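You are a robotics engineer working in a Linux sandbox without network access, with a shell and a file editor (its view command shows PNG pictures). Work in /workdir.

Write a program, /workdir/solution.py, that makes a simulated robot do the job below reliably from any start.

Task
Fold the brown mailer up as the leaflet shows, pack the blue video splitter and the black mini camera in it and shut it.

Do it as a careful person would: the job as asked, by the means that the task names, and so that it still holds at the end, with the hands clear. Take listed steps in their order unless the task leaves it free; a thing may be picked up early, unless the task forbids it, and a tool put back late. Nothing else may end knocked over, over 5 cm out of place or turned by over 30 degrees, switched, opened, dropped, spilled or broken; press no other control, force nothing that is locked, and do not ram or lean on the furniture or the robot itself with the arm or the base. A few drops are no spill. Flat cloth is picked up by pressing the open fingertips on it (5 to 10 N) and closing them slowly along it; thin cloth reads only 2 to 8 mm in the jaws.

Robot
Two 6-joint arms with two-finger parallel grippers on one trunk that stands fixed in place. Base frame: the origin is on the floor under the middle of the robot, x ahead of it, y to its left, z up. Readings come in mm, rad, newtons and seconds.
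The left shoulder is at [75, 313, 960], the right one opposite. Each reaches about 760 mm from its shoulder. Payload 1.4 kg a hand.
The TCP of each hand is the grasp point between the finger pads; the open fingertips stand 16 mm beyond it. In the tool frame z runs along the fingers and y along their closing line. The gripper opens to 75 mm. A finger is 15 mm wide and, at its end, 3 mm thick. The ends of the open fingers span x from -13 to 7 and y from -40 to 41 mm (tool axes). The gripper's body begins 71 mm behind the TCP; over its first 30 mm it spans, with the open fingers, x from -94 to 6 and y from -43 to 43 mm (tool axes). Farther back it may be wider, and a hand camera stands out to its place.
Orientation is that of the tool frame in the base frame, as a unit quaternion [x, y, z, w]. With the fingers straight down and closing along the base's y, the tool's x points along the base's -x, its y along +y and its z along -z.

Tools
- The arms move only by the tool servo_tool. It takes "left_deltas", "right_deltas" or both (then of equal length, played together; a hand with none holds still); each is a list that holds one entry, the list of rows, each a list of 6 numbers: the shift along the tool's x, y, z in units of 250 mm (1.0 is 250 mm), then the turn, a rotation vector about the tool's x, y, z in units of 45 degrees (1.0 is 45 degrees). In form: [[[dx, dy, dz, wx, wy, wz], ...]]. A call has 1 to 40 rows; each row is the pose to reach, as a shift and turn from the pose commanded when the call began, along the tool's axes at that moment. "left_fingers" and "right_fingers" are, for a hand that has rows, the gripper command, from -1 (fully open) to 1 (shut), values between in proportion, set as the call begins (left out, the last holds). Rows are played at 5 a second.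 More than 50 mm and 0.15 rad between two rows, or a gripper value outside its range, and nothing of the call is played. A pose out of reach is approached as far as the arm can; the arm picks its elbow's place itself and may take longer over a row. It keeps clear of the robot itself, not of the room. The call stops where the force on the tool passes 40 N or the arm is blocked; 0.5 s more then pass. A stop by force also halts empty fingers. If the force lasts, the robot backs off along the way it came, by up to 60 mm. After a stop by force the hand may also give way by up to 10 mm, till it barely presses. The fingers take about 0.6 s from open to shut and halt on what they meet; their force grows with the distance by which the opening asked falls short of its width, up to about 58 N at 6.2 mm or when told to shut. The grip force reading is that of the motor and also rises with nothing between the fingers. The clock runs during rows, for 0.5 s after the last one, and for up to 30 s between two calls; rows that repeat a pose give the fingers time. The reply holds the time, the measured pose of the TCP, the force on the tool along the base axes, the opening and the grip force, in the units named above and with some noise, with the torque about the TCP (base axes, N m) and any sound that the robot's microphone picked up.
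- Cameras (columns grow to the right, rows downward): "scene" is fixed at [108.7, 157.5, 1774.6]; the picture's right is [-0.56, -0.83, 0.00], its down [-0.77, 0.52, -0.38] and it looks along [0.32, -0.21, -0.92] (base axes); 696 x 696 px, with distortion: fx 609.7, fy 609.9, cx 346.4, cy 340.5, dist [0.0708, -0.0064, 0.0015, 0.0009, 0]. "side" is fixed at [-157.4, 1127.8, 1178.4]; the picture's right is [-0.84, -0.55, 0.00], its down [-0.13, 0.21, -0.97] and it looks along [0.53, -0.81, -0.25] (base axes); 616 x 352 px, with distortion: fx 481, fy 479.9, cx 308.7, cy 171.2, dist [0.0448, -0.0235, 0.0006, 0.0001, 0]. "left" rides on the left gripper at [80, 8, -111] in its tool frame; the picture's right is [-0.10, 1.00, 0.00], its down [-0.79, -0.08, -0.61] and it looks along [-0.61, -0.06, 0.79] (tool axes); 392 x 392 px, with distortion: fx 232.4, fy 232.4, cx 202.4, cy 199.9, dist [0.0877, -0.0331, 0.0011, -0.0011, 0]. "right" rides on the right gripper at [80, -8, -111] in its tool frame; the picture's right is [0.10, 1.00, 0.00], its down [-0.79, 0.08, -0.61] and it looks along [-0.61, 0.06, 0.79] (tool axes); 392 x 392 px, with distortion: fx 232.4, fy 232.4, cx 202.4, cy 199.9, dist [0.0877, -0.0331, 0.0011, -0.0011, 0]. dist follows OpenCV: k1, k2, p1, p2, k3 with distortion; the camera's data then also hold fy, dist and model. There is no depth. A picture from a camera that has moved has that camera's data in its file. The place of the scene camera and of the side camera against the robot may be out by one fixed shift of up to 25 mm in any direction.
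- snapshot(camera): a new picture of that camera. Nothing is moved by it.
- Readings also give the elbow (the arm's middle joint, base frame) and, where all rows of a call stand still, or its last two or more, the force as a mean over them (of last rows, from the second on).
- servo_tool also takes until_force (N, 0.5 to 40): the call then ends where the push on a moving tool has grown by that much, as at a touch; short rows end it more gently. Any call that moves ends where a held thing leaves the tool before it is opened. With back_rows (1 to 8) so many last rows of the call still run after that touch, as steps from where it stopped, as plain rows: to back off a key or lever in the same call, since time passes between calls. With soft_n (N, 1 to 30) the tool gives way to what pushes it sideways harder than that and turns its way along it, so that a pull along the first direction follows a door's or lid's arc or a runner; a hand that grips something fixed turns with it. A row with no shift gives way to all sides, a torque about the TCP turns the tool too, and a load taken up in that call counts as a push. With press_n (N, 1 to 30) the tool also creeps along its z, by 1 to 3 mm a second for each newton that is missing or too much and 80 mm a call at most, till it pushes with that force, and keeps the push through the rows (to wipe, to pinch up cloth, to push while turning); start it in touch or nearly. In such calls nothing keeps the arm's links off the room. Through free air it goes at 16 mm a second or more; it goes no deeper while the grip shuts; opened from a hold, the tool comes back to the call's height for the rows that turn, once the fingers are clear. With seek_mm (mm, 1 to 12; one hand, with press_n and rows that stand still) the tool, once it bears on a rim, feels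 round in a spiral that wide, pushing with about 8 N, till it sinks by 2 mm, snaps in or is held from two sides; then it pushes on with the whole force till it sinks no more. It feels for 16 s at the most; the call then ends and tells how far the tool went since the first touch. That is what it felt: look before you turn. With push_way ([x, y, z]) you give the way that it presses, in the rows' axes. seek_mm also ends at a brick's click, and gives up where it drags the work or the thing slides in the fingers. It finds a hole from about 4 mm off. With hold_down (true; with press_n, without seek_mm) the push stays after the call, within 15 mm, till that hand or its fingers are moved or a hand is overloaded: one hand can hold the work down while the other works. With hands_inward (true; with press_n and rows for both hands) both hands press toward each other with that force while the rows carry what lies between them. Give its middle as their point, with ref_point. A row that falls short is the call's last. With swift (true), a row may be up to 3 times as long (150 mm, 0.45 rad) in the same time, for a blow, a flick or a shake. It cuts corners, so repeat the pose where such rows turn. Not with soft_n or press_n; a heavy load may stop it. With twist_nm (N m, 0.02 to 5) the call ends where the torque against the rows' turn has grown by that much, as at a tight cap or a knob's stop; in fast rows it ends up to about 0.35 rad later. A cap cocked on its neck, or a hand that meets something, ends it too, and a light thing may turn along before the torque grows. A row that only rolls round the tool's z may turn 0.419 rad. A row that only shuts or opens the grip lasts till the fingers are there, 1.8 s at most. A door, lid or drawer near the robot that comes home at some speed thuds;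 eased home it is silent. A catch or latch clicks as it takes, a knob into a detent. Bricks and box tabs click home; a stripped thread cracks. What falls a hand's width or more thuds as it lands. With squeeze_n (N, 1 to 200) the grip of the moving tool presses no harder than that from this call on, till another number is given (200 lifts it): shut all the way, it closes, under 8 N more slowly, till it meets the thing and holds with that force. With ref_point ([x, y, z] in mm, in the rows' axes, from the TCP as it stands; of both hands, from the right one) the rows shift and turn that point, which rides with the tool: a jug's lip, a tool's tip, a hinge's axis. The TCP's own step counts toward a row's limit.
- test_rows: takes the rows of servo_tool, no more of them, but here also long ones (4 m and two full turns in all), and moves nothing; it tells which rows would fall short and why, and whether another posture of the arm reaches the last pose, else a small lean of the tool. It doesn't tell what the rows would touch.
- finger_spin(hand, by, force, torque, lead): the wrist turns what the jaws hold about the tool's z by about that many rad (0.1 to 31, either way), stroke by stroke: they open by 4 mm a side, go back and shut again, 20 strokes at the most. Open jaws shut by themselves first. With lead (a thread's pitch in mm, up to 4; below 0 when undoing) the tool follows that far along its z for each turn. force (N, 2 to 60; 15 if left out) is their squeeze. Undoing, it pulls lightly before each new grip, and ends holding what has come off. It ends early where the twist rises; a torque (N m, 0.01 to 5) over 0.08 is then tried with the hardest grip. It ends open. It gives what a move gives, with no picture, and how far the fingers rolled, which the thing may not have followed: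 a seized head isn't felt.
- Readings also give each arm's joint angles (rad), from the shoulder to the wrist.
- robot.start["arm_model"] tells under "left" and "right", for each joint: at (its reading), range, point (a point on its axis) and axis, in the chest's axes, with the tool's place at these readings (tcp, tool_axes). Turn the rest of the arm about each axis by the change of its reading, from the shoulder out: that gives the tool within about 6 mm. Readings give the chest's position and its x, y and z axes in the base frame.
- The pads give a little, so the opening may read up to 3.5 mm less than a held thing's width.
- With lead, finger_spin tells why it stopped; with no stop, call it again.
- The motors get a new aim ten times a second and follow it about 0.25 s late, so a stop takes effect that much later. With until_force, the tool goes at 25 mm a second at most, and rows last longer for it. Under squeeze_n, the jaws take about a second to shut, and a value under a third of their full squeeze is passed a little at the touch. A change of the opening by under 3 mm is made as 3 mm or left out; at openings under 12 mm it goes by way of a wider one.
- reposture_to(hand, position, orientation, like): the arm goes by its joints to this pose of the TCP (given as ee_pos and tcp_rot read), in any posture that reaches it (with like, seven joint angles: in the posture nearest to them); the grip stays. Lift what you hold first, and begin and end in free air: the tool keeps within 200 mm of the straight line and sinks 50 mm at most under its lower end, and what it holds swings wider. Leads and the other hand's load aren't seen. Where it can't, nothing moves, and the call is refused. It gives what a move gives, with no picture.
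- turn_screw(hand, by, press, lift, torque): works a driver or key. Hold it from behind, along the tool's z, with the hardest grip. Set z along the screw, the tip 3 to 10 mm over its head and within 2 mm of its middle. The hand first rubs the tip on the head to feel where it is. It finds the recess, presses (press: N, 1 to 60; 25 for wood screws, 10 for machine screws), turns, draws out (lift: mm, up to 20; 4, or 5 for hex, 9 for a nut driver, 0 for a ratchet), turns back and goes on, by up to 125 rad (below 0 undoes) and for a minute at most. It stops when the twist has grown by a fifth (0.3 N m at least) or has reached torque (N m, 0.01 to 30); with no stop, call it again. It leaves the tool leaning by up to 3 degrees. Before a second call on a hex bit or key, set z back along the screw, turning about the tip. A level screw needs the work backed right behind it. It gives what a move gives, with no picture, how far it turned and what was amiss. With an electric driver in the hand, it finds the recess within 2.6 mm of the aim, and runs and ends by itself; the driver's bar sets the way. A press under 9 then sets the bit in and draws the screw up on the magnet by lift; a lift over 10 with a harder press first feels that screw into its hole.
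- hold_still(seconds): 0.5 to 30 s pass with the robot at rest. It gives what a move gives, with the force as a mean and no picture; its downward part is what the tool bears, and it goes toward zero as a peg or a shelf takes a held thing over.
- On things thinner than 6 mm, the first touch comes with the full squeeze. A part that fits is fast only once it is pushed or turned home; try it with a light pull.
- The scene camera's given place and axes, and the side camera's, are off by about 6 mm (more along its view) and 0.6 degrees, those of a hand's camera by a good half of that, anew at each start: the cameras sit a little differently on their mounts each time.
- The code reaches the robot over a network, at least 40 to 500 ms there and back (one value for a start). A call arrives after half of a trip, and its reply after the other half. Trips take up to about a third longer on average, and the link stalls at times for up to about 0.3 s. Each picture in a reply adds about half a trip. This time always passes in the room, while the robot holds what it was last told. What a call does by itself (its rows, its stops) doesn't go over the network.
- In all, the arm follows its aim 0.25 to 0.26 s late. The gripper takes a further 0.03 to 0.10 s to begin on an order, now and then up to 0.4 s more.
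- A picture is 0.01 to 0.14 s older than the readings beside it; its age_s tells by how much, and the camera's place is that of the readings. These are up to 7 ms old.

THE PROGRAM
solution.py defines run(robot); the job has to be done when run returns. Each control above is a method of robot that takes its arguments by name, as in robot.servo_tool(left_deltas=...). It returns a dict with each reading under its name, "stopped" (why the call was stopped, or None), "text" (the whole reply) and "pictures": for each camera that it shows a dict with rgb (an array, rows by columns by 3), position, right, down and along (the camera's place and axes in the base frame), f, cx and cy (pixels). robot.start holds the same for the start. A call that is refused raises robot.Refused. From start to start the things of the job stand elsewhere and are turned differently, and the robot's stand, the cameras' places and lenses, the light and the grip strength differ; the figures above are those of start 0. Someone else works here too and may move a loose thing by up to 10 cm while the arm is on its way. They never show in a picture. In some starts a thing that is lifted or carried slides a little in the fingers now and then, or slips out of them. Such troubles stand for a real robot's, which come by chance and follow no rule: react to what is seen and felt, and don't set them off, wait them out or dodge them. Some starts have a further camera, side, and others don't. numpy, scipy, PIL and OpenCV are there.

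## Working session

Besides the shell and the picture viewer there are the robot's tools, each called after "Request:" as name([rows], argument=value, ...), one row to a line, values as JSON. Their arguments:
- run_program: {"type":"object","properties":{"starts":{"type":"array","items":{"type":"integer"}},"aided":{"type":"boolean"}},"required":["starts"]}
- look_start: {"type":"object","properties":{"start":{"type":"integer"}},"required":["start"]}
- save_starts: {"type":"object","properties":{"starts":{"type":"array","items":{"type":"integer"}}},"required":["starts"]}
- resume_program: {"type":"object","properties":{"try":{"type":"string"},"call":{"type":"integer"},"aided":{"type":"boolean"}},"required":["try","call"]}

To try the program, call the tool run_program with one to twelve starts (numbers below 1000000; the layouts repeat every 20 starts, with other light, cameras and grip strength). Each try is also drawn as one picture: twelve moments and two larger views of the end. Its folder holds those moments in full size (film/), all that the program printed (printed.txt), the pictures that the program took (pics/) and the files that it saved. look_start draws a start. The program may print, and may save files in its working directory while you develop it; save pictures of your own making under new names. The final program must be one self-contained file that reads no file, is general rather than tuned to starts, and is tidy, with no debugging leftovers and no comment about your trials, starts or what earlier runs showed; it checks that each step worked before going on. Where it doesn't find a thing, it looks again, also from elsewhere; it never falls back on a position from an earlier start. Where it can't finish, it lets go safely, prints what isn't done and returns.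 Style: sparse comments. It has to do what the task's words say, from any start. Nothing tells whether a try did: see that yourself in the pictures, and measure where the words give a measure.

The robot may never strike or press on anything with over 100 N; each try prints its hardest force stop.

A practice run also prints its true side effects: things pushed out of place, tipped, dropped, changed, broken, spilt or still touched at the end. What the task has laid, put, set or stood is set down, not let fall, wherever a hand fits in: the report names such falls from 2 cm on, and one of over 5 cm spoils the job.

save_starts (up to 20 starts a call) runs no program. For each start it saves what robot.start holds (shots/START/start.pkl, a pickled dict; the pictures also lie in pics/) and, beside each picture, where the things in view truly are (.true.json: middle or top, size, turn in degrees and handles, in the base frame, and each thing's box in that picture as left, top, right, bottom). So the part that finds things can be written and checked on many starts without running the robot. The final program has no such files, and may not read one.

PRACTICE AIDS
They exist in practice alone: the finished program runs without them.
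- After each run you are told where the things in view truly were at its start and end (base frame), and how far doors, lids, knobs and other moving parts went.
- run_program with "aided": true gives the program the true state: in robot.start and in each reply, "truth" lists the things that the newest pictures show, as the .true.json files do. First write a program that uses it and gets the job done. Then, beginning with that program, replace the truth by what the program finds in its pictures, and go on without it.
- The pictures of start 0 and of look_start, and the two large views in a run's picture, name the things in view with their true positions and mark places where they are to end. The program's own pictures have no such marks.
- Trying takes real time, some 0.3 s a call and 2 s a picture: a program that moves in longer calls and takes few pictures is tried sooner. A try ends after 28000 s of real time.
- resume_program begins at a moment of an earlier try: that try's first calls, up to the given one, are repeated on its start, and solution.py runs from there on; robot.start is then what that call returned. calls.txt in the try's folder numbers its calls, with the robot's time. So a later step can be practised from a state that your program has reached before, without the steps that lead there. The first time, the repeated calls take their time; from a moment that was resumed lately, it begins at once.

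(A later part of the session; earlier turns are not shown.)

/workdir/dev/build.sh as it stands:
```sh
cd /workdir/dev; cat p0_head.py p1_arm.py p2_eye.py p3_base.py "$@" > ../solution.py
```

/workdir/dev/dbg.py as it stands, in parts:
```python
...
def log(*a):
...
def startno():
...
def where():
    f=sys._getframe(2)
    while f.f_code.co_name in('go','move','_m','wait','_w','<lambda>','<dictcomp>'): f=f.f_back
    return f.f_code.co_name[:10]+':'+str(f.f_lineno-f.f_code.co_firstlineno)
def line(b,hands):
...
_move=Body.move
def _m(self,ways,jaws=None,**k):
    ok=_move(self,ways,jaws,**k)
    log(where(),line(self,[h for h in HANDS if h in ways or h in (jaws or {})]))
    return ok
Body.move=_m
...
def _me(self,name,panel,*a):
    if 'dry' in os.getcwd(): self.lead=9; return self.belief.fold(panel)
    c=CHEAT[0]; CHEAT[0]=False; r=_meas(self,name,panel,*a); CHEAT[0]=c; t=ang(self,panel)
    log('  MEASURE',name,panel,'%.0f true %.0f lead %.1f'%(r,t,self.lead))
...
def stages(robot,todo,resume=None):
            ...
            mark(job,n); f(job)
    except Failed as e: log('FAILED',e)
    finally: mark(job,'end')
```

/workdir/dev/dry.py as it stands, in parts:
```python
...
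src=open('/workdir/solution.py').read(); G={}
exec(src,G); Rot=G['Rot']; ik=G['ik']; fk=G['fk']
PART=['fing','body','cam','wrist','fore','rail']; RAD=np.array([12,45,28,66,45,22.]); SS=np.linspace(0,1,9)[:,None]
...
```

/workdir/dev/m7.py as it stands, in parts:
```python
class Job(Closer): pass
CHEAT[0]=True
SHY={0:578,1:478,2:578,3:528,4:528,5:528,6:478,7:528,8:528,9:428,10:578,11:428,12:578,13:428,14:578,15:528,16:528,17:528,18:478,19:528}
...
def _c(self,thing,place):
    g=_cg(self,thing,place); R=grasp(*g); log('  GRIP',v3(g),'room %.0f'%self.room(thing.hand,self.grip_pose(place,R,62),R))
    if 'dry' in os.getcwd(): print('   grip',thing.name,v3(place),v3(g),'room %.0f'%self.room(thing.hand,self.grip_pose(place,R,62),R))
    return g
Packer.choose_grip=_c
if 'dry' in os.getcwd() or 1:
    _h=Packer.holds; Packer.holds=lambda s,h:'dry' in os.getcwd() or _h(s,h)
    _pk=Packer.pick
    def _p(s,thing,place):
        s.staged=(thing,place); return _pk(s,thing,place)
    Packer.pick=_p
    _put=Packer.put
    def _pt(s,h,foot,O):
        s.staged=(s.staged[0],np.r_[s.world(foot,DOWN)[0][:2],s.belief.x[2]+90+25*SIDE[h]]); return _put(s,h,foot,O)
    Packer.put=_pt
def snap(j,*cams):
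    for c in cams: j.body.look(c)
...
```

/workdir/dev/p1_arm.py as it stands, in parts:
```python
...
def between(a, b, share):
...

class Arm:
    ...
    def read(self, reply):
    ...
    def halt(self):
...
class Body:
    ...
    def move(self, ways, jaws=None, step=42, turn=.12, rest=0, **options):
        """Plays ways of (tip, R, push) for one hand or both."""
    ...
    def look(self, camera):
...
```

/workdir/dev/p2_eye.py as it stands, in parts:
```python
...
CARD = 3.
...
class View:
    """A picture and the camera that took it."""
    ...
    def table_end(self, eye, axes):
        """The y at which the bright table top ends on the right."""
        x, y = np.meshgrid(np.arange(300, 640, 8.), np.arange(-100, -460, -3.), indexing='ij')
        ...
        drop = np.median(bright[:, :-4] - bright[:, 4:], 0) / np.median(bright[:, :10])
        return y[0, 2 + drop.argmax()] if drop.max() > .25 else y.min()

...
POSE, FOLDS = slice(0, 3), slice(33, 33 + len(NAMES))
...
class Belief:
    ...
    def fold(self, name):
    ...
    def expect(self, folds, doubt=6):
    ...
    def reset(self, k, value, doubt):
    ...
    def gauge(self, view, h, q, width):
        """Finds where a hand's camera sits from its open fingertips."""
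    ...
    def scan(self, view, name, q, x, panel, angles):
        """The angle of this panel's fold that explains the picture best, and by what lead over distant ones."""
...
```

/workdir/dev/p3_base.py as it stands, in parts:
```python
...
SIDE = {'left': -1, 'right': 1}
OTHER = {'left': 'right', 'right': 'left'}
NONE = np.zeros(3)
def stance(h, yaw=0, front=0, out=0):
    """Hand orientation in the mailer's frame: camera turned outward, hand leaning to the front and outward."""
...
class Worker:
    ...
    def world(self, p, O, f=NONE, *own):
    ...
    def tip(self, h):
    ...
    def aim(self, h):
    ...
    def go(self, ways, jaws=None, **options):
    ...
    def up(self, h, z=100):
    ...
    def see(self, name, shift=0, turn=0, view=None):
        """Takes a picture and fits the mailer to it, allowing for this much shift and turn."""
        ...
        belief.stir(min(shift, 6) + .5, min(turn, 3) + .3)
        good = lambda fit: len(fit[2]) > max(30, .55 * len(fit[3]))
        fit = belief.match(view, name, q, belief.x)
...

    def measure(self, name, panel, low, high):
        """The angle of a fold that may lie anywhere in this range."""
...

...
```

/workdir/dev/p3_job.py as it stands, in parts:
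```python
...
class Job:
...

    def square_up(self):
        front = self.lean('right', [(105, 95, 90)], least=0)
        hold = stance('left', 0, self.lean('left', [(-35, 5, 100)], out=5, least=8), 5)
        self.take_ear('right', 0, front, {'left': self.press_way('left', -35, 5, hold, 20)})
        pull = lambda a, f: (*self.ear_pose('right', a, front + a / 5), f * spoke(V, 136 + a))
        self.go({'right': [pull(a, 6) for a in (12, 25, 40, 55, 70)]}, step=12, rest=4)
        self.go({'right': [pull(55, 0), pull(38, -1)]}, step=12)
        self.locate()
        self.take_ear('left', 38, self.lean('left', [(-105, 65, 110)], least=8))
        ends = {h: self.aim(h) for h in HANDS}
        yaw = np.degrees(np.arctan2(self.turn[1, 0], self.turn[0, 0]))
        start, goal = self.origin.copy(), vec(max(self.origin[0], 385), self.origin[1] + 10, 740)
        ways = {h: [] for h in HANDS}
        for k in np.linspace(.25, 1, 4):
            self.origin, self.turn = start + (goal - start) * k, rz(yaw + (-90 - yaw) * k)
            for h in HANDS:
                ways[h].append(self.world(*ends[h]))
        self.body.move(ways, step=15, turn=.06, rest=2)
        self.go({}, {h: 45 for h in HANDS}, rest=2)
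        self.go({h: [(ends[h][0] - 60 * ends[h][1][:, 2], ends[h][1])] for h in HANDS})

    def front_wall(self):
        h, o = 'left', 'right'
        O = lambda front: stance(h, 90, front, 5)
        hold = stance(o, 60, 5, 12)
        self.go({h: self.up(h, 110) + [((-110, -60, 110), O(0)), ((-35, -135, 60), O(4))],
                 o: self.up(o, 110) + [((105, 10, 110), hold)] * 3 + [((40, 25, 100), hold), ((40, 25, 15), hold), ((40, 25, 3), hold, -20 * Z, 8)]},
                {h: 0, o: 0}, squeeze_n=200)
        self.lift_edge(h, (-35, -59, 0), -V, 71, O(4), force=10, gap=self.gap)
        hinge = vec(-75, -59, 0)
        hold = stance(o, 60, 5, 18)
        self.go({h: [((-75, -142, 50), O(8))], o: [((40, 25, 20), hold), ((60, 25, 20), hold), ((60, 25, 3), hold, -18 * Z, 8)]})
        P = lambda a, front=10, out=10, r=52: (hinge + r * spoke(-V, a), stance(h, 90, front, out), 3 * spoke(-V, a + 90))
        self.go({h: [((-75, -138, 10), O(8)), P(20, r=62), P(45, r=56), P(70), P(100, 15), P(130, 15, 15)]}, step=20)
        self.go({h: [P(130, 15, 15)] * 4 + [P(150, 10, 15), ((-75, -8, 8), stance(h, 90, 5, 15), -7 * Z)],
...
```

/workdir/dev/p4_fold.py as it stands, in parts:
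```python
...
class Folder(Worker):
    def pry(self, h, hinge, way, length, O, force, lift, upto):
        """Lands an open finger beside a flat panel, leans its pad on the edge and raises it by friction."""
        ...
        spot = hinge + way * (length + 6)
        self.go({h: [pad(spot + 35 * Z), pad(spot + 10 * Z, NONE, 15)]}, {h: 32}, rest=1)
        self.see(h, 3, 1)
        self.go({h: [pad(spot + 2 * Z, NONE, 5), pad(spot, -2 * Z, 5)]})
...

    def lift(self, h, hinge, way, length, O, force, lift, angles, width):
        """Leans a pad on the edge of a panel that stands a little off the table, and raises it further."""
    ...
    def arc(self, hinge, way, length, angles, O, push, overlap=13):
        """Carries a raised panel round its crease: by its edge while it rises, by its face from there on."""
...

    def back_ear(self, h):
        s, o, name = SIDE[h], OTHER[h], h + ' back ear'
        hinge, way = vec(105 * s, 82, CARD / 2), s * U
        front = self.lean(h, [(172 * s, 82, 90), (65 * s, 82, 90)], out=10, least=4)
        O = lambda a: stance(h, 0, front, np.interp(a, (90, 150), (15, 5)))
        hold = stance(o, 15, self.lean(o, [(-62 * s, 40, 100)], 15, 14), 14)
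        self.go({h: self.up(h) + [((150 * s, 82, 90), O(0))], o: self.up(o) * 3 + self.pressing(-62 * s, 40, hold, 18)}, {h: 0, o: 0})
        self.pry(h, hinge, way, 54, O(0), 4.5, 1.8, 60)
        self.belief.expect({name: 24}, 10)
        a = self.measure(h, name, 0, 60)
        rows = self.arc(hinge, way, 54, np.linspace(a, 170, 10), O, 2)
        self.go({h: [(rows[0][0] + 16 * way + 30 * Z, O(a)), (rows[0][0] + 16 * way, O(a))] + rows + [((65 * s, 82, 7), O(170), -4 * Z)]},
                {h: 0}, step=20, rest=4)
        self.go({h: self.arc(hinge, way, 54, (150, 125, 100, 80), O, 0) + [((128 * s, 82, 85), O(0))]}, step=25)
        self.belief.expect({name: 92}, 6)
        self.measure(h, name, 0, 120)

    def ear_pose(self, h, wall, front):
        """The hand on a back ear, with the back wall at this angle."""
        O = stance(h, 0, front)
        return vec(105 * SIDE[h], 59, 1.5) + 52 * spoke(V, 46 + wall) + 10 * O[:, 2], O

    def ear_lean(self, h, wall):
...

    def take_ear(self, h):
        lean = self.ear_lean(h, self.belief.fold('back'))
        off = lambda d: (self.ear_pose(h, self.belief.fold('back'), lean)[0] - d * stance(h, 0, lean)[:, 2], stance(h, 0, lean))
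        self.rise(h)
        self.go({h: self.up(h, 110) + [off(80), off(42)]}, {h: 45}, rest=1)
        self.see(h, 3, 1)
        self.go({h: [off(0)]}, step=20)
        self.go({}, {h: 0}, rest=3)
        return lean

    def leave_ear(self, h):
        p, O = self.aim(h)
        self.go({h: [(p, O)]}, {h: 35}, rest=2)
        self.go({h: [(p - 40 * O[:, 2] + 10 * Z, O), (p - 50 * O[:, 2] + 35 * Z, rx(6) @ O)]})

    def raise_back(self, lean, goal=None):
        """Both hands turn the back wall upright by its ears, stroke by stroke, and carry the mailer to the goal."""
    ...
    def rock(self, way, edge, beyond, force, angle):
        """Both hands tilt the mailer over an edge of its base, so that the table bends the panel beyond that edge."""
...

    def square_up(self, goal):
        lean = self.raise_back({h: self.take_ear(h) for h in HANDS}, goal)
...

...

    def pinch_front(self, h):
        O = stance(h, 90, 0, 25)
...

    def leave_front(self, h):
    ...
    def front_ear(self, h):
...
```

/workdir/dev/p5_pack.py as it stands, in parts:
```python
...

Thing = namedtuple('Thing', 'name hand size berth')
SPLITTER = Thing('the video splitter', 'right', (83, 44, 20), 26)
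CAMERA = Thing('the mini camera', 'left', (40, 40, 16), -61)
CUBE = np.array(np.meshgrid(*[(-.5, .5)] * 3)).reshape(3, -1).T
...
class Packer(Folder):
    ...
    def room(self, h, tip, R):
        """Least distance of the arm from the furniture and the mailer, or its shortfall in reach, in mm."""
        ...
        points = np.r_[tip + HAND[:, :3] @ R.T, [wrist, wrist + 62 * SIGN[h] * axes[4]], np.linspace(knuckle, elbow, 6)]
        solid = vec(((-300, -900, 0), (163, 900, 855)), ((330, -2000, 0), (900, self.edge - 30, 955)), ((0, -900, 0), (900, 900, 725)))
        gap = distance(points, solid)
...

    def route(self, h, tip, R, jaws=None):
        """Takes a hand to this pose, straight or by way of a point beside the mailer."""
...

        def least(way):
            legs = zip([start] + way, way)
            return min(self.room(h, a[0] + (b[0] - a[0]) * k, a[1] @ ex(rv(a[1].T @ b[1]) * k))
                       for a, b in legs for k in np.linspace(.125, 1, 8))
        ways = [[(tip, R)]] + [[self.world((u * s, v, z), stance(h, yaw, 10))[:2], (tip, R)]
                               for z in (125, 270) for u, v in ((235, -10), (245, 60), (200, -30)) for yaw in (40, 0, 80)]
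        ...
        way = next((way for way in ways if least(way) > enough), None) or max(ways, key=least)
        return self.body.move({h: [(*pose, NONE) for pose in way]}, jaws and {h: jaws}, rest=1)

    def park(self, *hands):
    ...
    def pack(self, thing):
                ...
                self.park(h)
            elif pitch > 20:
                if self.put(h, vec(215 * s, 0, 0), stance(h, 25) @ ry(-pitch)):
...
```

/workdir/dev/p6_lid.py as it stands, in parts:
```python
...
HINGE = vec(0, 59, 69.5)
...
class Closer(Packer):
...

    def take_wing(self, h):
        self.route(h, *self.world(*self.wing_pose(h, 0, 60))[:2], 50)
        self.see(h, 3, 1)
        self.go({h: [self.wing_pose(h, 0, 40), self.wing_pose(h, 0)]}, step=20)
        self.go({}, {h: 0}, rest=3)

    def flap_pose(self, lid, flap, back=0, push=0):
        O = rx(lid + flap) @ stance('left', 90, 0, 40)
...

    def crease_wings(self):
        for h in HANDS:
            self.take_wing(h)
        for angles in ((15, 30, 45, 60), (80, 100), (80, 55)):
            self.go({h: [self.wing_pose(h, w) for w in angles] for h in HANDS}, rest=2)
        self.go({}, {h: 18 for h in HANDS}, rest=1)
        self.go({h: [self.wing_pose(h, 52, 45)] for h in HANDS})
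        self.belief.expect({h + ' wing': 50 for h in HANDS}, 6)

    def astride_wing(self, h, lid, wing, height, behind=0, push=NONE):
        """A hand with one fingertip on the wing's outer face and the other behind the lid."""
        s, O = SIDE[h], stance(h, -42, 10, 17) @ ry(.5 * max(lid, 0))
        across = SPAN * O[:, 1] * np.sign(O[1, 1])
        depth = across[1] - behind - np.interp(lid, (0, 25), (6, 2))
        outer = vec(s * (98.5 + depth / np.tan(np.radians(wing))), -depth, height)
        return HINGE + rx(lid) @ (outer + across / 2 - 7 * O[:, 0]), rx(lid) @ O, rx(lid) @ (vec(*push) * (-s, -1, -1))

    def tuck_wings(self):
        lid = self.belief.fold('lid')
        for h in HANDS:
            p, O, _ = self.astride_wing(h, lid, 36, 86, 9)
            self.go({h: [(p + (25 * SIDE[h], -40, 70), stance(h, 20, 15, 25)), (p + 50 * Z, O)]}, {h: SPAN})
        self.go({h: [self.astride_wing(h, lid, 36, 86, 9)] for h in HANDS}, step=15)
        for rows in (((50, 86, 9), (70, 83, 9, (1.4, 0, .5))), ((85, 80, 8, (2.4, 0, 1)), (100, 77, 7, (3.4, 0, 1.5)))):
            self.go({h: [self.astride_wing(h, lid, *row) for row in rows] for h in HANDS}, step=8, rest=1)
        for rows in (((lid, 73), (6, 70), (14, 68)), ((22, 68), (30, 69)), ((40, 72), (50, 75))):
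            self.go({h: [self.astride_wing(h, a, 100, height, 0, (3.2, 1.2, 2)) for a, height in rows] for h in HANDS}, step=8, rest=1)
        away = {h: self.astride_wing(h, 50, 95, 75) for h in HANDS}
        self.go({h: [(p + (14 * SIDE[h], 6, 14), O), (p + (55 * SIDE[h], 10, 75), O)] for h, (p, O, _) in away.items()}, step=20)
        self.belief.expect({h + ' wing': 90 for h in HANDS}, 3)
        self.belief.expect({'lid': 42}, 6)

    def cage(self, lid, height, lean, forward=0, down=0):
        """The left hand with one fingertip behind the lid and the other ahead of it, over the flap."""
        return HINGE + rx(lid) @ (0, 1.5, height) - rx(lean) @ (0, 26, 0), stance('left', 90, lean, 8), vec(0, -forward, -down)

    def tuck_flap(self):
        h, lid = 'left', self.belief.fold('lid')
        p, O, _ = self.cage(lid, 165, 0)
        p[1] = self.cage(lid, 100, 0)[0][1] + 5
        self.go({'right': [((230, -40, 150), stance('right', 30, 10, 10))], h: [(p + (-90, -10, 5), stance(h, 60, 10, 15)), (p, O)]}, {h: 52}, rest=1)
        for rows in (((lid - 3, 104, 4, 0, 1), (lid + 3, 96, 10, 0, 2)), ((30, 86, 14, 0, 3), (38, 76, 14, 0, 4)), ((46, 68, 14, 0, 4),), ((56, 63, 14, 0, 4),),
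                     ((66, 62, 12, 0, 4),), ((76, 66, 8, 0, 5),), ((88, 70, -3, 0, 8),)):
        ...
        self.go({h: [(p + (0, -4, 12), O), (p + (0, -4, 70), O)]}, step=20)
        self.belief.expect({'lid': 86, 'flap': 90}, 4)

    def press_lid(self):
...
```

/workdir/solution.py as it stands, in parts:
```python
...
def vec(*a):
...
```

```bash
cd /workdir/dev; python3 - <<'E'
s=open('p1_arm.py').read()
s=s.replace(""" in text and re.search(rf'row {len(part)}\\b', text):""",""" in text:""")
open('p1_arm.py','w').write(s)
s=open('p2_eye.py').read()
s=s.replace('''"""The y at which the bright table top ends on the right."""''','''"""The y at which the bright table top ends on the right, or None."""''').replace("if drop.max() > .25 else y.min()","if drop.max() > .25 else None")
open('p2_eye.py','w').write(s)

s=open('p3_base.py').read()
s=s.replace("max(30, .55 * len(fit[3]))","max(40, .6 * len(fit[3]))")
a=s.index("    def measure")
s=s[:a]+'''    def check(self, h):
        """Looks from a hand before it touches the mailer, which must be about where it was."""
        before = self.belief.x[POSE].copy()
        if not (self.see(h, 3, 1) or self.see('scene', 110, 25)) or np.abs((self.belief.x[POSE] - before) * (1, 1, 2)).max() > 25:
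            raise Upset

    def measure(self, name, panel, low, high):
        """The angle of a fold that may lie anywhere in this range."""
        belief, view = self.belief, View(self.body.look(name))
        self.see(name, 5, 2, view)
        q = self.arm[name].q if name in HANDS else None
        angle, self.lead = belief.scan(view, name, q, belief.x, panel, np.arange(low, high + 1, 3.))
        belief.expect({panel: angle}, 3)
        if not self.see(name, view=view) and name in HANDS:
            self.see('scene', 110, 25)
            return self.measure('scene', panel, low, high)
        return belief.fold(panel)

    def survey(self):
        spot = lambda x, y: (vec(x, y, 1000), DOWN, NONE)
        self.body.move({h: [spot(min(arm.tip[0], 250), arm.tip[1])] for h, arm in self.arm.items()}, {h: 75 for h in HANDS})
        for camera, y in (('scene', 290), ('scene', 400), ('left', 170), ('right', 170)):
            self.body.move({h: [spot(235, y * SIGN[h])] for h in HANDS})
            self.belief.reset(POSE, (370, 0, -90), vec(30, 30, 5))
            if self.see(camera, 180, 60):
                break
        else:
            raise Failed('the mailer was not found')
        view = View(self.body.look('scene'))
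        self.edge = view.table_end(*self.belief.camera(view, 'scene', None, self.belief.x)) or self.belief.x[1] - 300
        for h in HANDS:
            s = SIDE[h]
            self.body.move({h: [spot(250, 200 * SIGN[h])]})
            O = stance(h, 0, self.lean(h, [(85 * s, 15, 150)]), 0)
            self.go({h: [((85 * s, 15, 150), O)]}, rest=1)
            view = View(self.body.look(h))
            self.belief.gauge(view, h, self.arm[h].q, self.arm[h].width)
            if not self.see(h, view=view):
                self.see('scene', 110, 25)
            if h == 'left':
                self.go({h: [((-150, 30, 150), stance(h, 0, 10, 5))]})

    def rise(self, *hands, z=110):
        low = [h for h in hands if self.aim(h)[0][2] < z - 30]
        if low:
            self.go({h: self.up(h, z) for h in low})

    def back_off(self, *hands):
        """Takes the load off these hands, frees what they pinch and draws them back."""
        for h in hands:
            self.arm[h].halt()
        self.go({h: [self.aim(h)] for h in hands}, {h: max(self.arm[h].width + 8, 30) for h in hands if self.arm[h].width > 1}, rest=3)
        self.go({h: [(self.aim(h)[0] - 30 * self.aim(h)[1][:, 2], self.aim(h)[1])] for h in hands}, step=20)
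        self.go({h: [(self.up(h, 120)[0][0] + 20 * Z, self.aim(h)[1])] for h in hands}, step=25, rest=1)

    def insist(self, what, step, *hands, tries=4):
        """Repeats a step until it reports success."""
        for _ in range(tries):
            try:
                if step():
                    return
            except Upset:
                self.back_off(*hands)
        raise Failed(what)

    def pinch(self, h, least=1):
        self.go({}, {h: 0}, rest=3)
        if not least < self.arm[h].width < least + 8:
            self.go({}, {h: 40}, rest=2)
            raise Upset

    def pressing(self, u, v, O, force):
        return [((u, v, 100), O), ((u, v, 22), O), ((u, v, 6), O, NONE, 8), ((u, v, 3), O, -force * Z, 8)]
'''
open('p3_base.py','w').write(s)

s=open('p4_fold.py').read()
s=s.replace("""{h: 32}, rest=1)
        self.see(h, 3, 1)""","""{h: 32}, rest=1)
        self.check(h)""")
a=s.index("    def back_ear"); b=s.index("    def ear_pose")
s=s[:a]+'''    def back_ear(self, h):
        s, o, name = SIDE[h], OTHER[h], h + ' back ear'
        hinge, way = vec(105 * s, 82, CARD / 2), s * U
        front = self.lean(h, [(172 * s, 82, 90), (65 * s, 82, 90)], out=10, least=4)
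        O = lambda a: stance(h, 0, front, np.interp(a, (90, 150), (15, 5)))
        hold = stance(o, 15, self.lean(o, [(-62 * s, 40, 100)], 15, 14), 14)
        pressing = self.pressing(-62 * s, 40, hold, 18)
        holding = np.linalg.norm(self.aim(o)[0] - pressing[-1][0]) < 12
        self.go({h: self.up(h) + [((150 * s, 82, 90), O(0))], o: pressing[-1:] if holding else self.up(o) * 3 + pressing}, {h: 0, o: 0})
        if self.belief.fold(name) < 14:
            self.pry(h, hinge, way, 54, O(0), 4.5, 1.8, 60)
            self.belief.expect({name: 24}, 10)
        a = self.measure(h, name, 0, 100)
        if a >= 14:
            rows = self.arc(hinge, way, 54, np.linspace(a, 170, 10), O, 2)
            start = rows[0][0] + 16 * way
            self.go({h: [(start + 30 * Z, O(a)), (start, O(a))] + rows + [((65 * s, 82, 7), O(170), -4 * Z)]}, {h: 0}, step=20, rest=4)
            self.go({h: self.arc(hinge, way, 54, (150, 125, 100, 80), O, 0) + [((128 * s, 82, 85), O(0))]}, step=25)
            self.belief.expect({name: 92}, 6)
            return self.measure(h, name, 0, 120) > 76

'''+s[b:]
a=s.index("    def take_ear"); b=s.index("    def leave_ear")
s=s[:a]+'''    def take_ear(self, h):
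        lean = self.ear_lean(h, self.belief.fold('back'))
        off = lambda d: (self.ear_pose(h, self.belief.fold('back'), lean)[0] - d * stance(h, 0, lean)[:, 2], stance(h, 0, lean))

        def take():
            self.rise(h)
            self.go({h: self.up(h, 110) + [off(80), off(42)]}, {h: 45}, rest=1)
            self.check(h)
            self.go({h: [off(0)]}, step=20)
            self.pinch(h)
            return True
        self.insist('the back wall was not raised', take, h)
        return lean

'''+s[b:]
a=s.index("    def square_up"); b=s.index("    def pinch_front")
s=s[:a]+'''    def square_up(self):
        goal = vec(392, max(np.interp(self.edge, (-372, -222), (-15, 100)), self.edge + 322), -90)
        lean = self.raise_back({h: self.take_ear(h) for h in HANDS}, goal)
        self.rock(-V, 59, 38, 3.5, 40)
        self.leave_ear('right')
        self.go({'left': [self.ear_pose('left', 92 - less, lean['left'] - less) for less in (12, 24, 34)]})
        self.belief.expect({'back': 58, 'front': 15}, 4)
        self.see('right', 12, 4) or self.see('scene', 60, 15)
        hold = stance('right', 90, 0, 25)
        self.go({'right': self.up('right', 120) + [((85, 10, 120), hold)] + self.pressing(52, 33, hold, 28)}, {'right': 24})
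        self.leave_ear('left')
        self.belief.expect({'back': 43}, 6)
        return self.measure('left', 'back', 0, 70) > 25

    def front_wall(self):
        h, hinge = 'left', vec(-62, -59, CARD / 2)
        low = stance(h, 90, 14, 5)
        aside = [((-120, -50, 110), stance(h, 60, 6, 15))] if self.aim(h)[0][1] > -40 else []
        self.go({h: self.up(h, 110) + aside + [((-62, -115, 80), low)]}, {h: 40}, rest=1)
        a = self.measure(h, 'front', 0, 90)
        if a < 24:
            self.lift(h, hinge, -V, 68, low, 4.5, 4, (a, 72), 40)
            self.belief.expect({'front': 30}, 10)
            a = self.measure(h, 'front', 0, 60)
        if a > 18:
            O = lambda a: stance(h, 90, np.interp(a, (25, 60, 90, 150), (10, 14, 14, 5)), np.interp(a, (20, 90), (10, 25)))
            rows = self.arc(hinge, -V, 68, np.linspace(a, 170, 12), O, 4.5)
            start = rows[0][0] - 14 * V
            self.go({h: [(start + 30 * Z, O(a)), (start, O(a))] + rows + [((-62, -8, 7), O(170), -8 * Z)]}, {h: 0}, step=20, rest=5)
            self.go({h: self.arc(hinge, -V, 68, (150, 125, 100, 80), O, 0) + [((-72, -85, 105), O(80))]}, step=25)
            self.belief.expect({'front': 92}, 6)
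            return self.measure(h, 'front', 0, 120) > 76

'''+s[b:]
s=s.replace('''        self.see(h, 3, 1)
        self.go({h: [grip(0)]}, step=25)
        self.go({}, {h: 0}, rest=3)
        self.go({h: [(*grip(0), -10 * Z)]})
''','''        self.check(h)
        self.go({h: [grip(0)]}, step=25)
        self.pinch(h)
        self.go({h: [(*grip(0), -10 * Z)]})
        return True
''')
a=s.index("        self.see(h, 3, 1)\n        path"); 
s=s[:a]+'''        self.check(h)
        path = [at(38, -42), at(38, -15), at(30, 10), at(15, 27), at(0, 32), at(-20, 28), at(-34, 18)]
        self.go({h: path + [(*at(-39, 8), -3 * V)]}, step=20, rest=5)
        self.go({h: path[:3:-1] + [at(16, 32), at(22, 28, 110)]}, step=25)
        self.belief.expect({name: 92}, 6)
        return self.measure(h, name, 0, 120) > 76

    def front_ears(self):
        for h in HANDS:
            self.insist('the front wall was not held', lambda: self.pinch_front(h), h)
            if h == 'right':
                self.leave_front('left')
            self.insist('a front ear is not folded', lambda: self.front_ear(OTHER[h]), OTHER[h])

    def hold_back_wall(self):
        lean = {'left': self.take_ear('left')}
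        self.leave_front('right')
        lean['right'] = self.take_ear('right')
        self.raise_back(lean)
        for h in HANDS:
            self.rock(SIDE[h] * U, 108.5, 30, 2, 38)
            self.belief.expect({h + ' outer': 14}, 4)
        self.go({'right': [(*self.aim('right'), -14 * Z)]})
        self.leave_ear('left')

    def side_wall(self, h):
        s, v = SIDE[h], -12
        way, foot = s * U, vec(108.5 * s, v, CARD / 2)
        O = lambda a: stance(h, 0, np.interp(a, (20, 60), (8, 25)), 12)
        self.go({h: self.up(h, 120) + [((200 * s, v - 10, 110), O(60)), ((215 * s, v - 10, 100), O(0))]}, {h: 60}, rest=1)
        a = self.measure(h, h + ' outer', 0, 60)
        if a < 20:
            self.lift(h, foot, way, 141, O(0), 2.2, 1.2, (a, 68), 60)
            self.belief.expect({h + ' outer': 30}, 6)
            self.belief.expect({h + ' top': 2, h + ' inner': 2}, 4)
            a = self.measure(h, h + ' outer', 0, 60)
        if a < 15:
            return False
        rows = self.arc(foot, way, 141, np.linspace(a, 92, 8), O, 1.2, 17)
        start = rows[0][0] + 14 * way
        self.go({h: [(start + 30 * Z, O(a)), (start, O(a))] + rows}, {h: 0}, step=22)
        O, clicks = stance(h, 0, 25, 0), self.body.clicks
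        inner = lambda u, z, width, f=NONE: (vec((u + width / 2) * s, v, z), O, f)
        self.go({h: [inner(92, 110, 0, -2 * way), inner(82, 98, 0, -2 * way - Z)]}, step=12)
        self.go({h: [inner(78, 95, 60, -2 * way - Z)]}, {h: 60}, step=12, rest=1)
        self.go({h: [inner(77, 74, 60, -way - 4 * Z), inner(72, 55, 60, -4 * Z), inner(70, 38, 60, -3 * Z)]}, step=12)
        v, O = 34, stance(h, 0, 47, 0)
        self.go({h: [inner(80, 33, 42, -Z)]}, {h: 42}, step=12, rest=1)
        self.go({h: [inner(105, 31, 0)]}, {h: 0}, step=8, rest=3)
        self.go({}, {h: 0}, rest=1, squeeze_n=6)
        for rows in ([inner(105, 26, 0, -12 * Z), inner(105, 18, 0, -16 * Z)], [inner(105, 16, 0, -24 * Z)]):
            if self.body.clicks < clicks + 2:
                self.go({h: rows}, step=3, rest=3)
        self.go({h: [(self.tip(h) + 4 * Z, O)]})
        self.go({h: [inner(105, 32, 0)]}, {h: 30}, squeeze_n=200, rest=1)
        self.go({h: [self.side_pose(h, 0)]}, step=20)
        self.belief.expect({h + name: 90 for name in (' outer', ' top', ' inner', ' front ear', ' back ear')}, 2)
        return self.body.clicks >= clicks + 2

    def side_pose(self, h, back):
        O = stance(h, 0, 42)
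        return vec(105 * SIDE[h], -8, 50) - back * O[:, 2], O

    def side_walls(self):
        self.insist('the left wall is not locked', lambda: self.side_wall('left'), 'left', tries=2)
        self.pinch('left', 5)
        self.go({'left': [(*self.side_pose('left', 0), -10 * Z)]})
        self.leave_ear('right')
        self.insist('the right wall is not locked', lambda: self.side_wall('right'), 'right', tries=2)
        self.go({'left': [self.side_pose('left', 0)]})
        self.go({}, {'left': 30}, rest=1)
        self.go({h: [self.side_pose(h, 90)] for h in HANDS})
        self.belief.expect({'back': 90, 'front': 90}, 1)
        self.folded = True
'''
open('p4_fold.py','w').write(s)

s=open('p5_pack.py').read()
s=s.replace("self.edge - 30","self.edge - 18").replace('''            legs = zip([start] + way, way)
            return min(self.room(h, a[0] + (b[0] - a[0]) * k, a[1] @ ex(rv(a[1].T @ b[1]) * k))
                       for a, b in legs for k in np.linspace(.125, 1, 8))
''','''            return min(self.room(h, *between(a, b, k)) for a, b in zip([start] + way, way) for k in np.linspace(.125, 1, 8))
''').replace("        return self.body.move({h: [(*pose","        self.body.move({h: [(*pose")
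open('p5_pack.py','w').write(s)

s=open('p6_lid.py').read()
a=s.index("    def take_wing"); b=s.index("    def astride_wing")
s=s[:a]+'''    def crease_wings(self):
        rest = {h: self.belief.fold(h + ' wing') for h in HANDS}
        for h in HANDS:
            self.route(h, *self.world(*self.wing_pose(h, rest[h], 60))[:2], 50)
            self.check(h)
            self.go({h: [self.wing_pose(h, rest[h], 40), self.wing_pose(h, rest[h])]}, step=20)
            self.pinch(h)
        self.go({h: [self.wing_pose(h, w) for w in np.linspace(rest[h], 55, 4)] for h in HANDS})
        for h in HANDS:
            self.go({h: [self.wing_pose(h, w) for w in (70, 85, 103)]}, rest=2)
            self.go({h: [self.wing_pose(h, w) for w in (80, 55)]})
        self.go({}, {h: 18 for h in HANDS}, rest=1)
        self.go({h: [self.wing_pose(h, 52, 60)] for h in HANDS})
        self.belief.expect({h + ' wing': 50 for h in HANDS}, 6)
        return min(self.measure(h, h + ' wing', 0, 80) for h in HANDS) > 38

    def flap_pose(self, lid, flap, back=0, push=0):
        O = rx(lid + flap) @ stance('left', 90, 0, 40)
        p = HINGE + rx(lid) @ (LID * Z) + rx(lid + flap) @ (-52, 0, 33)
        return p - back * O[:, 2], O, push * rx(lid) @ V

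    def crease_flap(self):
        h, o = 'left', 'right'
        self.route(o, *self.world(*self.side_pose(o, 70))[:2], 45)
        self.check(o)
        self.go({o: [self.side_pose(o, 45), self.side_pose(o, 0)]}, step=20)
        self.pinch(o, 5)
        self.go({o: [(*self.side_pose(o, 0), -8 * Z)]})
        lid, flap = self.belief.fold('lid'), self.belief.fold('flap')
        self.route(h, *self.world(*self.flap_pose(lid, flap, 65))[:2], 50)
        self.go({h: [self.flap_pose(lid, flap, 45), self.flap_pose(lid, flap)]}, step=20)
        self.pinch(h)
        rolls = (0, 20, 0, 2), (-4, 40, 0, 3), (-12, 60, 0, 4), (-20, 80, 0, 4), (-28, 100, 0, 4), (-33, 113, 0, 4)
        self.go({h: [self.flap_pose(*roll) for roll in rolls if roll[1] > flap]}, rest=2)
        self.go({h: [self.flap_pose(*angles) for angles in ((-20, 85), (-8, 62), (0, 54))], o: [self.side_pose(o, 0)]})
        self.go({}, {h: 22, o: 35}, rest=1)
        self.go({h: [self.flap_pose(0, 54, 60)], o: [self.side_pose(o, 70)]})
        self.belief.expect({'flap': 52, 'lid': 0}, 5)
        return self.measure(o, 'flap', 0, 80) > 40

'''+s[b:]
s=s.replace('''        self.belief.expect({h + ' wing': 90 for h in HANDS}, 3)
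        self.belief.expect({'lid': 42}, 6)
''','''        self.belief.expect({h + ' wing': 80 for h in HANDS}, 5)
        self.belief.expect({'lid': 22}, 5)
        self.see('scene', 40, 10)
        return min(self.measure(h, h + ' wing', 35, 100) for h in HANDS) > 70
''')
s=s.replace("""        self.belief.expect({'lid': 86, 'flap': 90}, 4)
""","""        self.belief.expect({'lid': 89, 'flap': 90, 'left wing': 89, 'right wing': 89}, 3)
        return True
""")
s+='''

    def work(self):
        for step in self.steps():
            step()
'''.replace('    def work(self):\n        for step in self.steps():\n            step()\n','')
open('p6_lid.py','w').write(s.rstrip()+'\n')

s=open('dbg.py').read()
s=s.replace("""    ok=_move(self,ways,jaws,**k)
    log(where(),line(self,[h for h in HANDS if h in ways or h in (jaws or {})]))
    return ok""","""    try: _move(self,ways,jaws,**k)
    finally: log(where(),line(self,[h for h in HANDS if h in ways or h in (jaws or {})]))""")
s=s.replace("    except Failed as e: log('FAILED',e)\n","    except (Failed,Upset) as e: log('FAILED',repr(e)); print('FAILED',n,repr(e))\n")
s=s.replace("('go','move','_m','wait','_w','<lambda>','<dictcomp>')","('go','move','_m','wait','_w','<lambda>','<dictcomp>','pinch')")
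s=s.replace("if 'dry' in os.getcwd(): self.lead=9; return self.belief.fold(panel)","if 'dry' in os.getcwd(): self.lead=9; return self.belief.fold(panel)")
s+='''
_bo=Worker.back_off
def _b(self,*h): log('  UPSET',h); _bo(self,*h)
Worker.back_off=_b
'''
open('dbg.py','w').write(s)
s=open('m7.py').read()
a=s.index("def snap")
s=s[:a].replace("CHEAT[0]=True","CHEAT[0]=False")+'''if 'dry' in os.getcwd():
    Worker.pinch=lambda s,h,least=1:s.go({},{h:0},rest=3)
    View.table_end=lambda *a:SHY[startno()%20]-800
    _sw=Folder.side_wall; Folder.side_wall=lambda s,h:_sw(s,h) or True
def sv(j): j.survey(); log('  EDGE',j.edge,SHY[startno()%20]-786)
TODO=[('survey',sv),('earR',lambda j:j.insist('earR',lambda:j.back_ear('right'),*HANDS)),('earL',lambda j:j.insist('earL',lambda:j.back_ear('left'),*HANDS)),
 ('square',lambda j:j.insist('square',j.square_up,*HANDS,tries=1)),('front',lambda j:j.insist('front',j.front_wall,'left')),('fears',lambda j:j.front_ears()),
 ('hold',lambda j:j.hold_back_wall()),('sides',lambda j:j.side_walls()),('park',lambda j:j.park(*HANDS)),
 ('splitter',lambda j:(j.pack(SPLITTER),j.park('right'))),('camera',lambda j:(j.pack(CAMERA),j.route('left',*j.world((-215,-20,150),stance('left',60,10,20))[:2]))),
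 ('wings',lambda j:j.insist('wings',j.crease_wings,*HANDS,tries=2)),('flap',lambda j:j.insist('flap',j.crease_flap,*HANDS,tries=2)),
 ('tuckw',lambda j:j.insist('tuckw',j.tuck_wings,*HANDS,tries=2)),('tuckf',lambda j:j.tuck_flap()),('look',lambda j:(j.measure('left','lid',20,95),j.park(*HANDS),j.measure('scene','lid',20,95)))]
RESUME=None
def run(robot): stages(robot,TODO,RESUME)
'''
open('m8.py','w').write(s)
E
cat > mk.sh <<'E'
#!/bin/sh
# mk.sh [run stage]
cd /workdir/dev; sh build.sh p4_fold.py p5_pack.py p6_lid.py dbg.py m8.py
if [ -n "$1" ]; then d=$(basename $(ls -d ../runs/$1*)); sed -i "s/^RESUME=None/RESUME=('$d','$2')/" ../solution.py; grep "^== $2 " ../runs/$d/log.txt; echo $d; fi
E
sh mk.sh; timeout 550 python3 dry.py 13 0 4 11 2>&1 | tail -70
```

```text
FAILED square Failed('the back wall was not raised')
start 13 time 97 calls 53
FAILED square Failed('the back wall was not raised')
start 0 time 97 calls 53
   back_off:6 left margin 0.02 row 3 [0.23, 1.05, 0.63, 1.52, 1.48, 0.73] [491.0, 152.0, 889.0]
   take:2 left margin 0.02 row 0 [0.23, 1.05, 0.63, 1.52, 1.48, 0.73] [491.0, 152.0, 889.0]
   back_off:6 left margin 0.02 row 3 [0.23, 1.05, 0.63, 1.52, 1.48, 0.73] [491.0, 152.0, 889.0]
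   take:2 left margin 0.02 row 0 [0.23, 1.05, 0.63, 1.52, 1.48, 0.73] [491.0, 152.0, 889.0]
   back_off:6 left margin 0.02 row 3 [0.23, 1.05, 0.63, 1.52, 1.48, 0.73] [491.0, 152.0, 889.0]
   take:2 left margin 0.02 row 0 [0.23, 1.05, 0.63, 1.52, 1.48, 0.73] [491.0, 152.0, 889.0]
   back_off:6 left margin 0.02 row 3 [0.23, 1.05, 0.63, 1.52, 1.48, 0.73] [491.0, 152.0, 889.0]
FAILED square Failed('the back wall was not raised')
start 4 time 97 calls 53
FAILED square Failed('the back wall was not raised')
start 11 time 96 calls 53
```

```bash
cd /workdir/dev; sed -i "s|^exec(src,G);|os.makedirs('/tmp/dry_start0',exist_ok=True); os.chdir('/tmp/dry_start0')\nexec(src,G);|" dry.py; timeout 550 python3 dry.py 13 0 4 11 2>&1 | tail -70
```

```text
   side_wall:27 left platform 0
   side_wall:28 left platform 13
   side_walls:3 left platform 14
   side_wall:27 right platform 0
   side_wall:28 right platform 10
   grip the video splitter 643,-294,-82 98,15,18 room 19
   grip the mini camera 660,191,100 190,30,0 room 6
   grip the mini camera 392,200,-25 245,5,0 room 25
   tuck_flap:4 left margin 0.00 row 19 [0.79, 1.04, 0.25, 1.51, 1.48, -0.79] [437.0, -57.0, 981.0]
   tuck_flap:7 left margin 0.02 row 0 [0.79, 0.91, 0.5, 1.52, 1.48, -0.78] [410.0, -31.0, 977.0]
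start 13 time 450 calls 202
   side_wall:27 left platform 12
   side_wall:27 left platform 0
   side_wall:28 left platform 0
   side_walls:3 left platform 7
   side_wall:27 right platform 5
   grip the video splitter 634,-148,117 117,30,18 room 22
   grip the video splitter 392,-115,25 205,25,0 room 26
   grip the video splitter 392,-115,25 205,25,0 room 26
   grip the video splitter 392,-115,25 205,25,0 room 26
   grip the video splitter 392,-115,25 205,25,0 room 26
   grip the video splitter 392,-115,25 205,25,0 room 26
   grip the video splitter 392,-115,25 205,25,0 room 26
FAILED splitter Failed('the video splitter is not packed')
start 0 time 397 calls 186
   side_wall:27 left platform 0
   side_wall:28 left platform 4
   side_walls:3 left platform 9
   side_wall:27 right platform 1
   grip the video splitter 674,-166,27 207,35,0 room 14
   grip the video splitter 392,-153,25 205,20,0 room 15
   grip the mini camera 668,292,23 203,35,0 room 34
   grip the mini camera 392,277,-25 245,5,0 room 25
start 4 time 482 calls 217
   side_wall:27 left platform 0
   side_wall:28 left platform 13
   side_walls:3 left platform 14
   side_wall:27 right platform 0
   side_wall:28 right platform 10
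   grip the video splitter 498,-282,-8 172,5,0 room 38
   grip the mini camera 403,159,109 109,40,0 room 14
   grip the mini camera 392,200,-25 245,5,0 room 25
   tuck_flap:4 left margin 0.00 row 19 [0.79, 1.04, 0.25, 1.51, 1.48, -0.79] [437.0, -57.0, 981.0]
   tuck_flap:7 left margin 0.02 row 1 [0.79, 0.86, 0.62, 1.52, 1.49, -0.77] [397.0, -18.0, 969.0]
start 11 time 445 calls 202
```

```bash
cd /workdir/dev; python3 - <<'E'
s=open('p5_pack.py').read()
s=s.replace("'name hand size berth'","'name hand size berth pitch'").replace("(83, 44, 20), 26)","(83, 44, 20), 26, 35)").replace("(40, 40, 16), -61)","(40, 40, 16), -61, 20)").replace("elif pitch > 20:","elif pitch > thing.pitch:")
open('p5_pack.py','w').write(s)
s=open('p6_lid.py').read()
s=s.replace("stance('left', 90, lean, 8)","stance('left', 90, lean, 14)")
s=s.replace('''        p, O, _ = self.cage(lid, 165, 0)
        p[1] = self.cage(lid, 100, 0)[0][1] + 5
''','''        p, O, _ = self.cage(lid - 3, 104, 12)
        p = p + 52 * Z
''').replace("(lid - 3, 104, 4, 0, 1), (lid + 3, 96, 10, 0, 2)","(lid - 3, 104, 12, 0, 1), (lid + 3, 96, 12, 0, 2)")
open('p6_lid.py','w').write(s)
E
sh mk.sh; timeout 580 python3 dry.py 13 0 1 2 5 9 16 2>&1 | grep -v "side_wall.*platform" | tail -70
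```

```text
   grip the video splitter 643,-294,-82 98,15,18 room 19
   grip the mini camera 660,191,100 190,30,0 room 6
   grip the mini camera 392,200,-25 245,5,0 room 25
start 13 time 449 calls 202
   grip the video splitter 634,-148,117 117,30,18 room 22
   grip the mini camera 640,245,-14 166,40,0 room 21
   grip the mini camera 392,315,-25 245,5,0 room 25
start 0 time 451 calls 202
   rock:9 left margin 0.02 row 7 [0.73, 0.78, 2.7, -1.52, 2.29, 0.12] [392.0, 145.0, 778.0]
   rock:9 right margin 0.02 row 8 [0.86, 0.87, 2.55, -1.52, 2.43, 0.07] [397.0, -97.0, 775.0]
   grip the video splitter 596,-238,-26 154,15,0 room 19
   grip the mini camera 642,243,-34 146,30,0 room 35
   grip the mini camera 392,238,-25 245,5,0 room 25
start 1 time 445 calls 202
   survey:2 left margin 0.02 row 1 [-0.9, 0.43, 1.17, 1.52, 1.57, -0.9] [256.0, 600.0, 1013.0]
   survey:2 right margin 0.02 row 1 [0.87, 0.35, 1.24, 1.52, 1.57, 0.87] [251.0, -20.0, 1022.0]
   grip the video splitter 457,-160,-155 -155,5,-6 room 22
   grip the mini camera 500,337,-38 142,5,0 room 38
start 2 time 426 calls 194
   grip the video splitter 594,-208,28 208,15,-12 room 17
   grip the mini camera 640,243,33 123,35,0 room 22
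   grip the mini camera 392,277,-25 245,5,0 room 25
start 5 time 445 calls 202
   survey:2 left margin 0.02 row 1 [0.83, 0.29, 1.33, 1.51, 1.57, 0.83] [248.0, 44.0, 1022.0]
   survey:2 right margin 0.02 row 1 [-0.85, 0.31, 1.29, 1.52, 1.57, -0.85] [250.0, -565.0, 1022.0]
   grip the video splitter 556,-280,-16 164,5,0 room 25
   grip the mini camera 437,182,137 137,35,0 room 15
   grip the mini camera 392,200,-25 245,5,0 room 25
start 9 time 444 calls 202
   grip the video splitter 544,-216,-139 -139,5,-18 room 7
   grip the mini camera 607,178,2 182,25,0 room -20
   grip the mini camera 392,277,-25 245,5,0 room 25
start 16 time 447 calls 202
```

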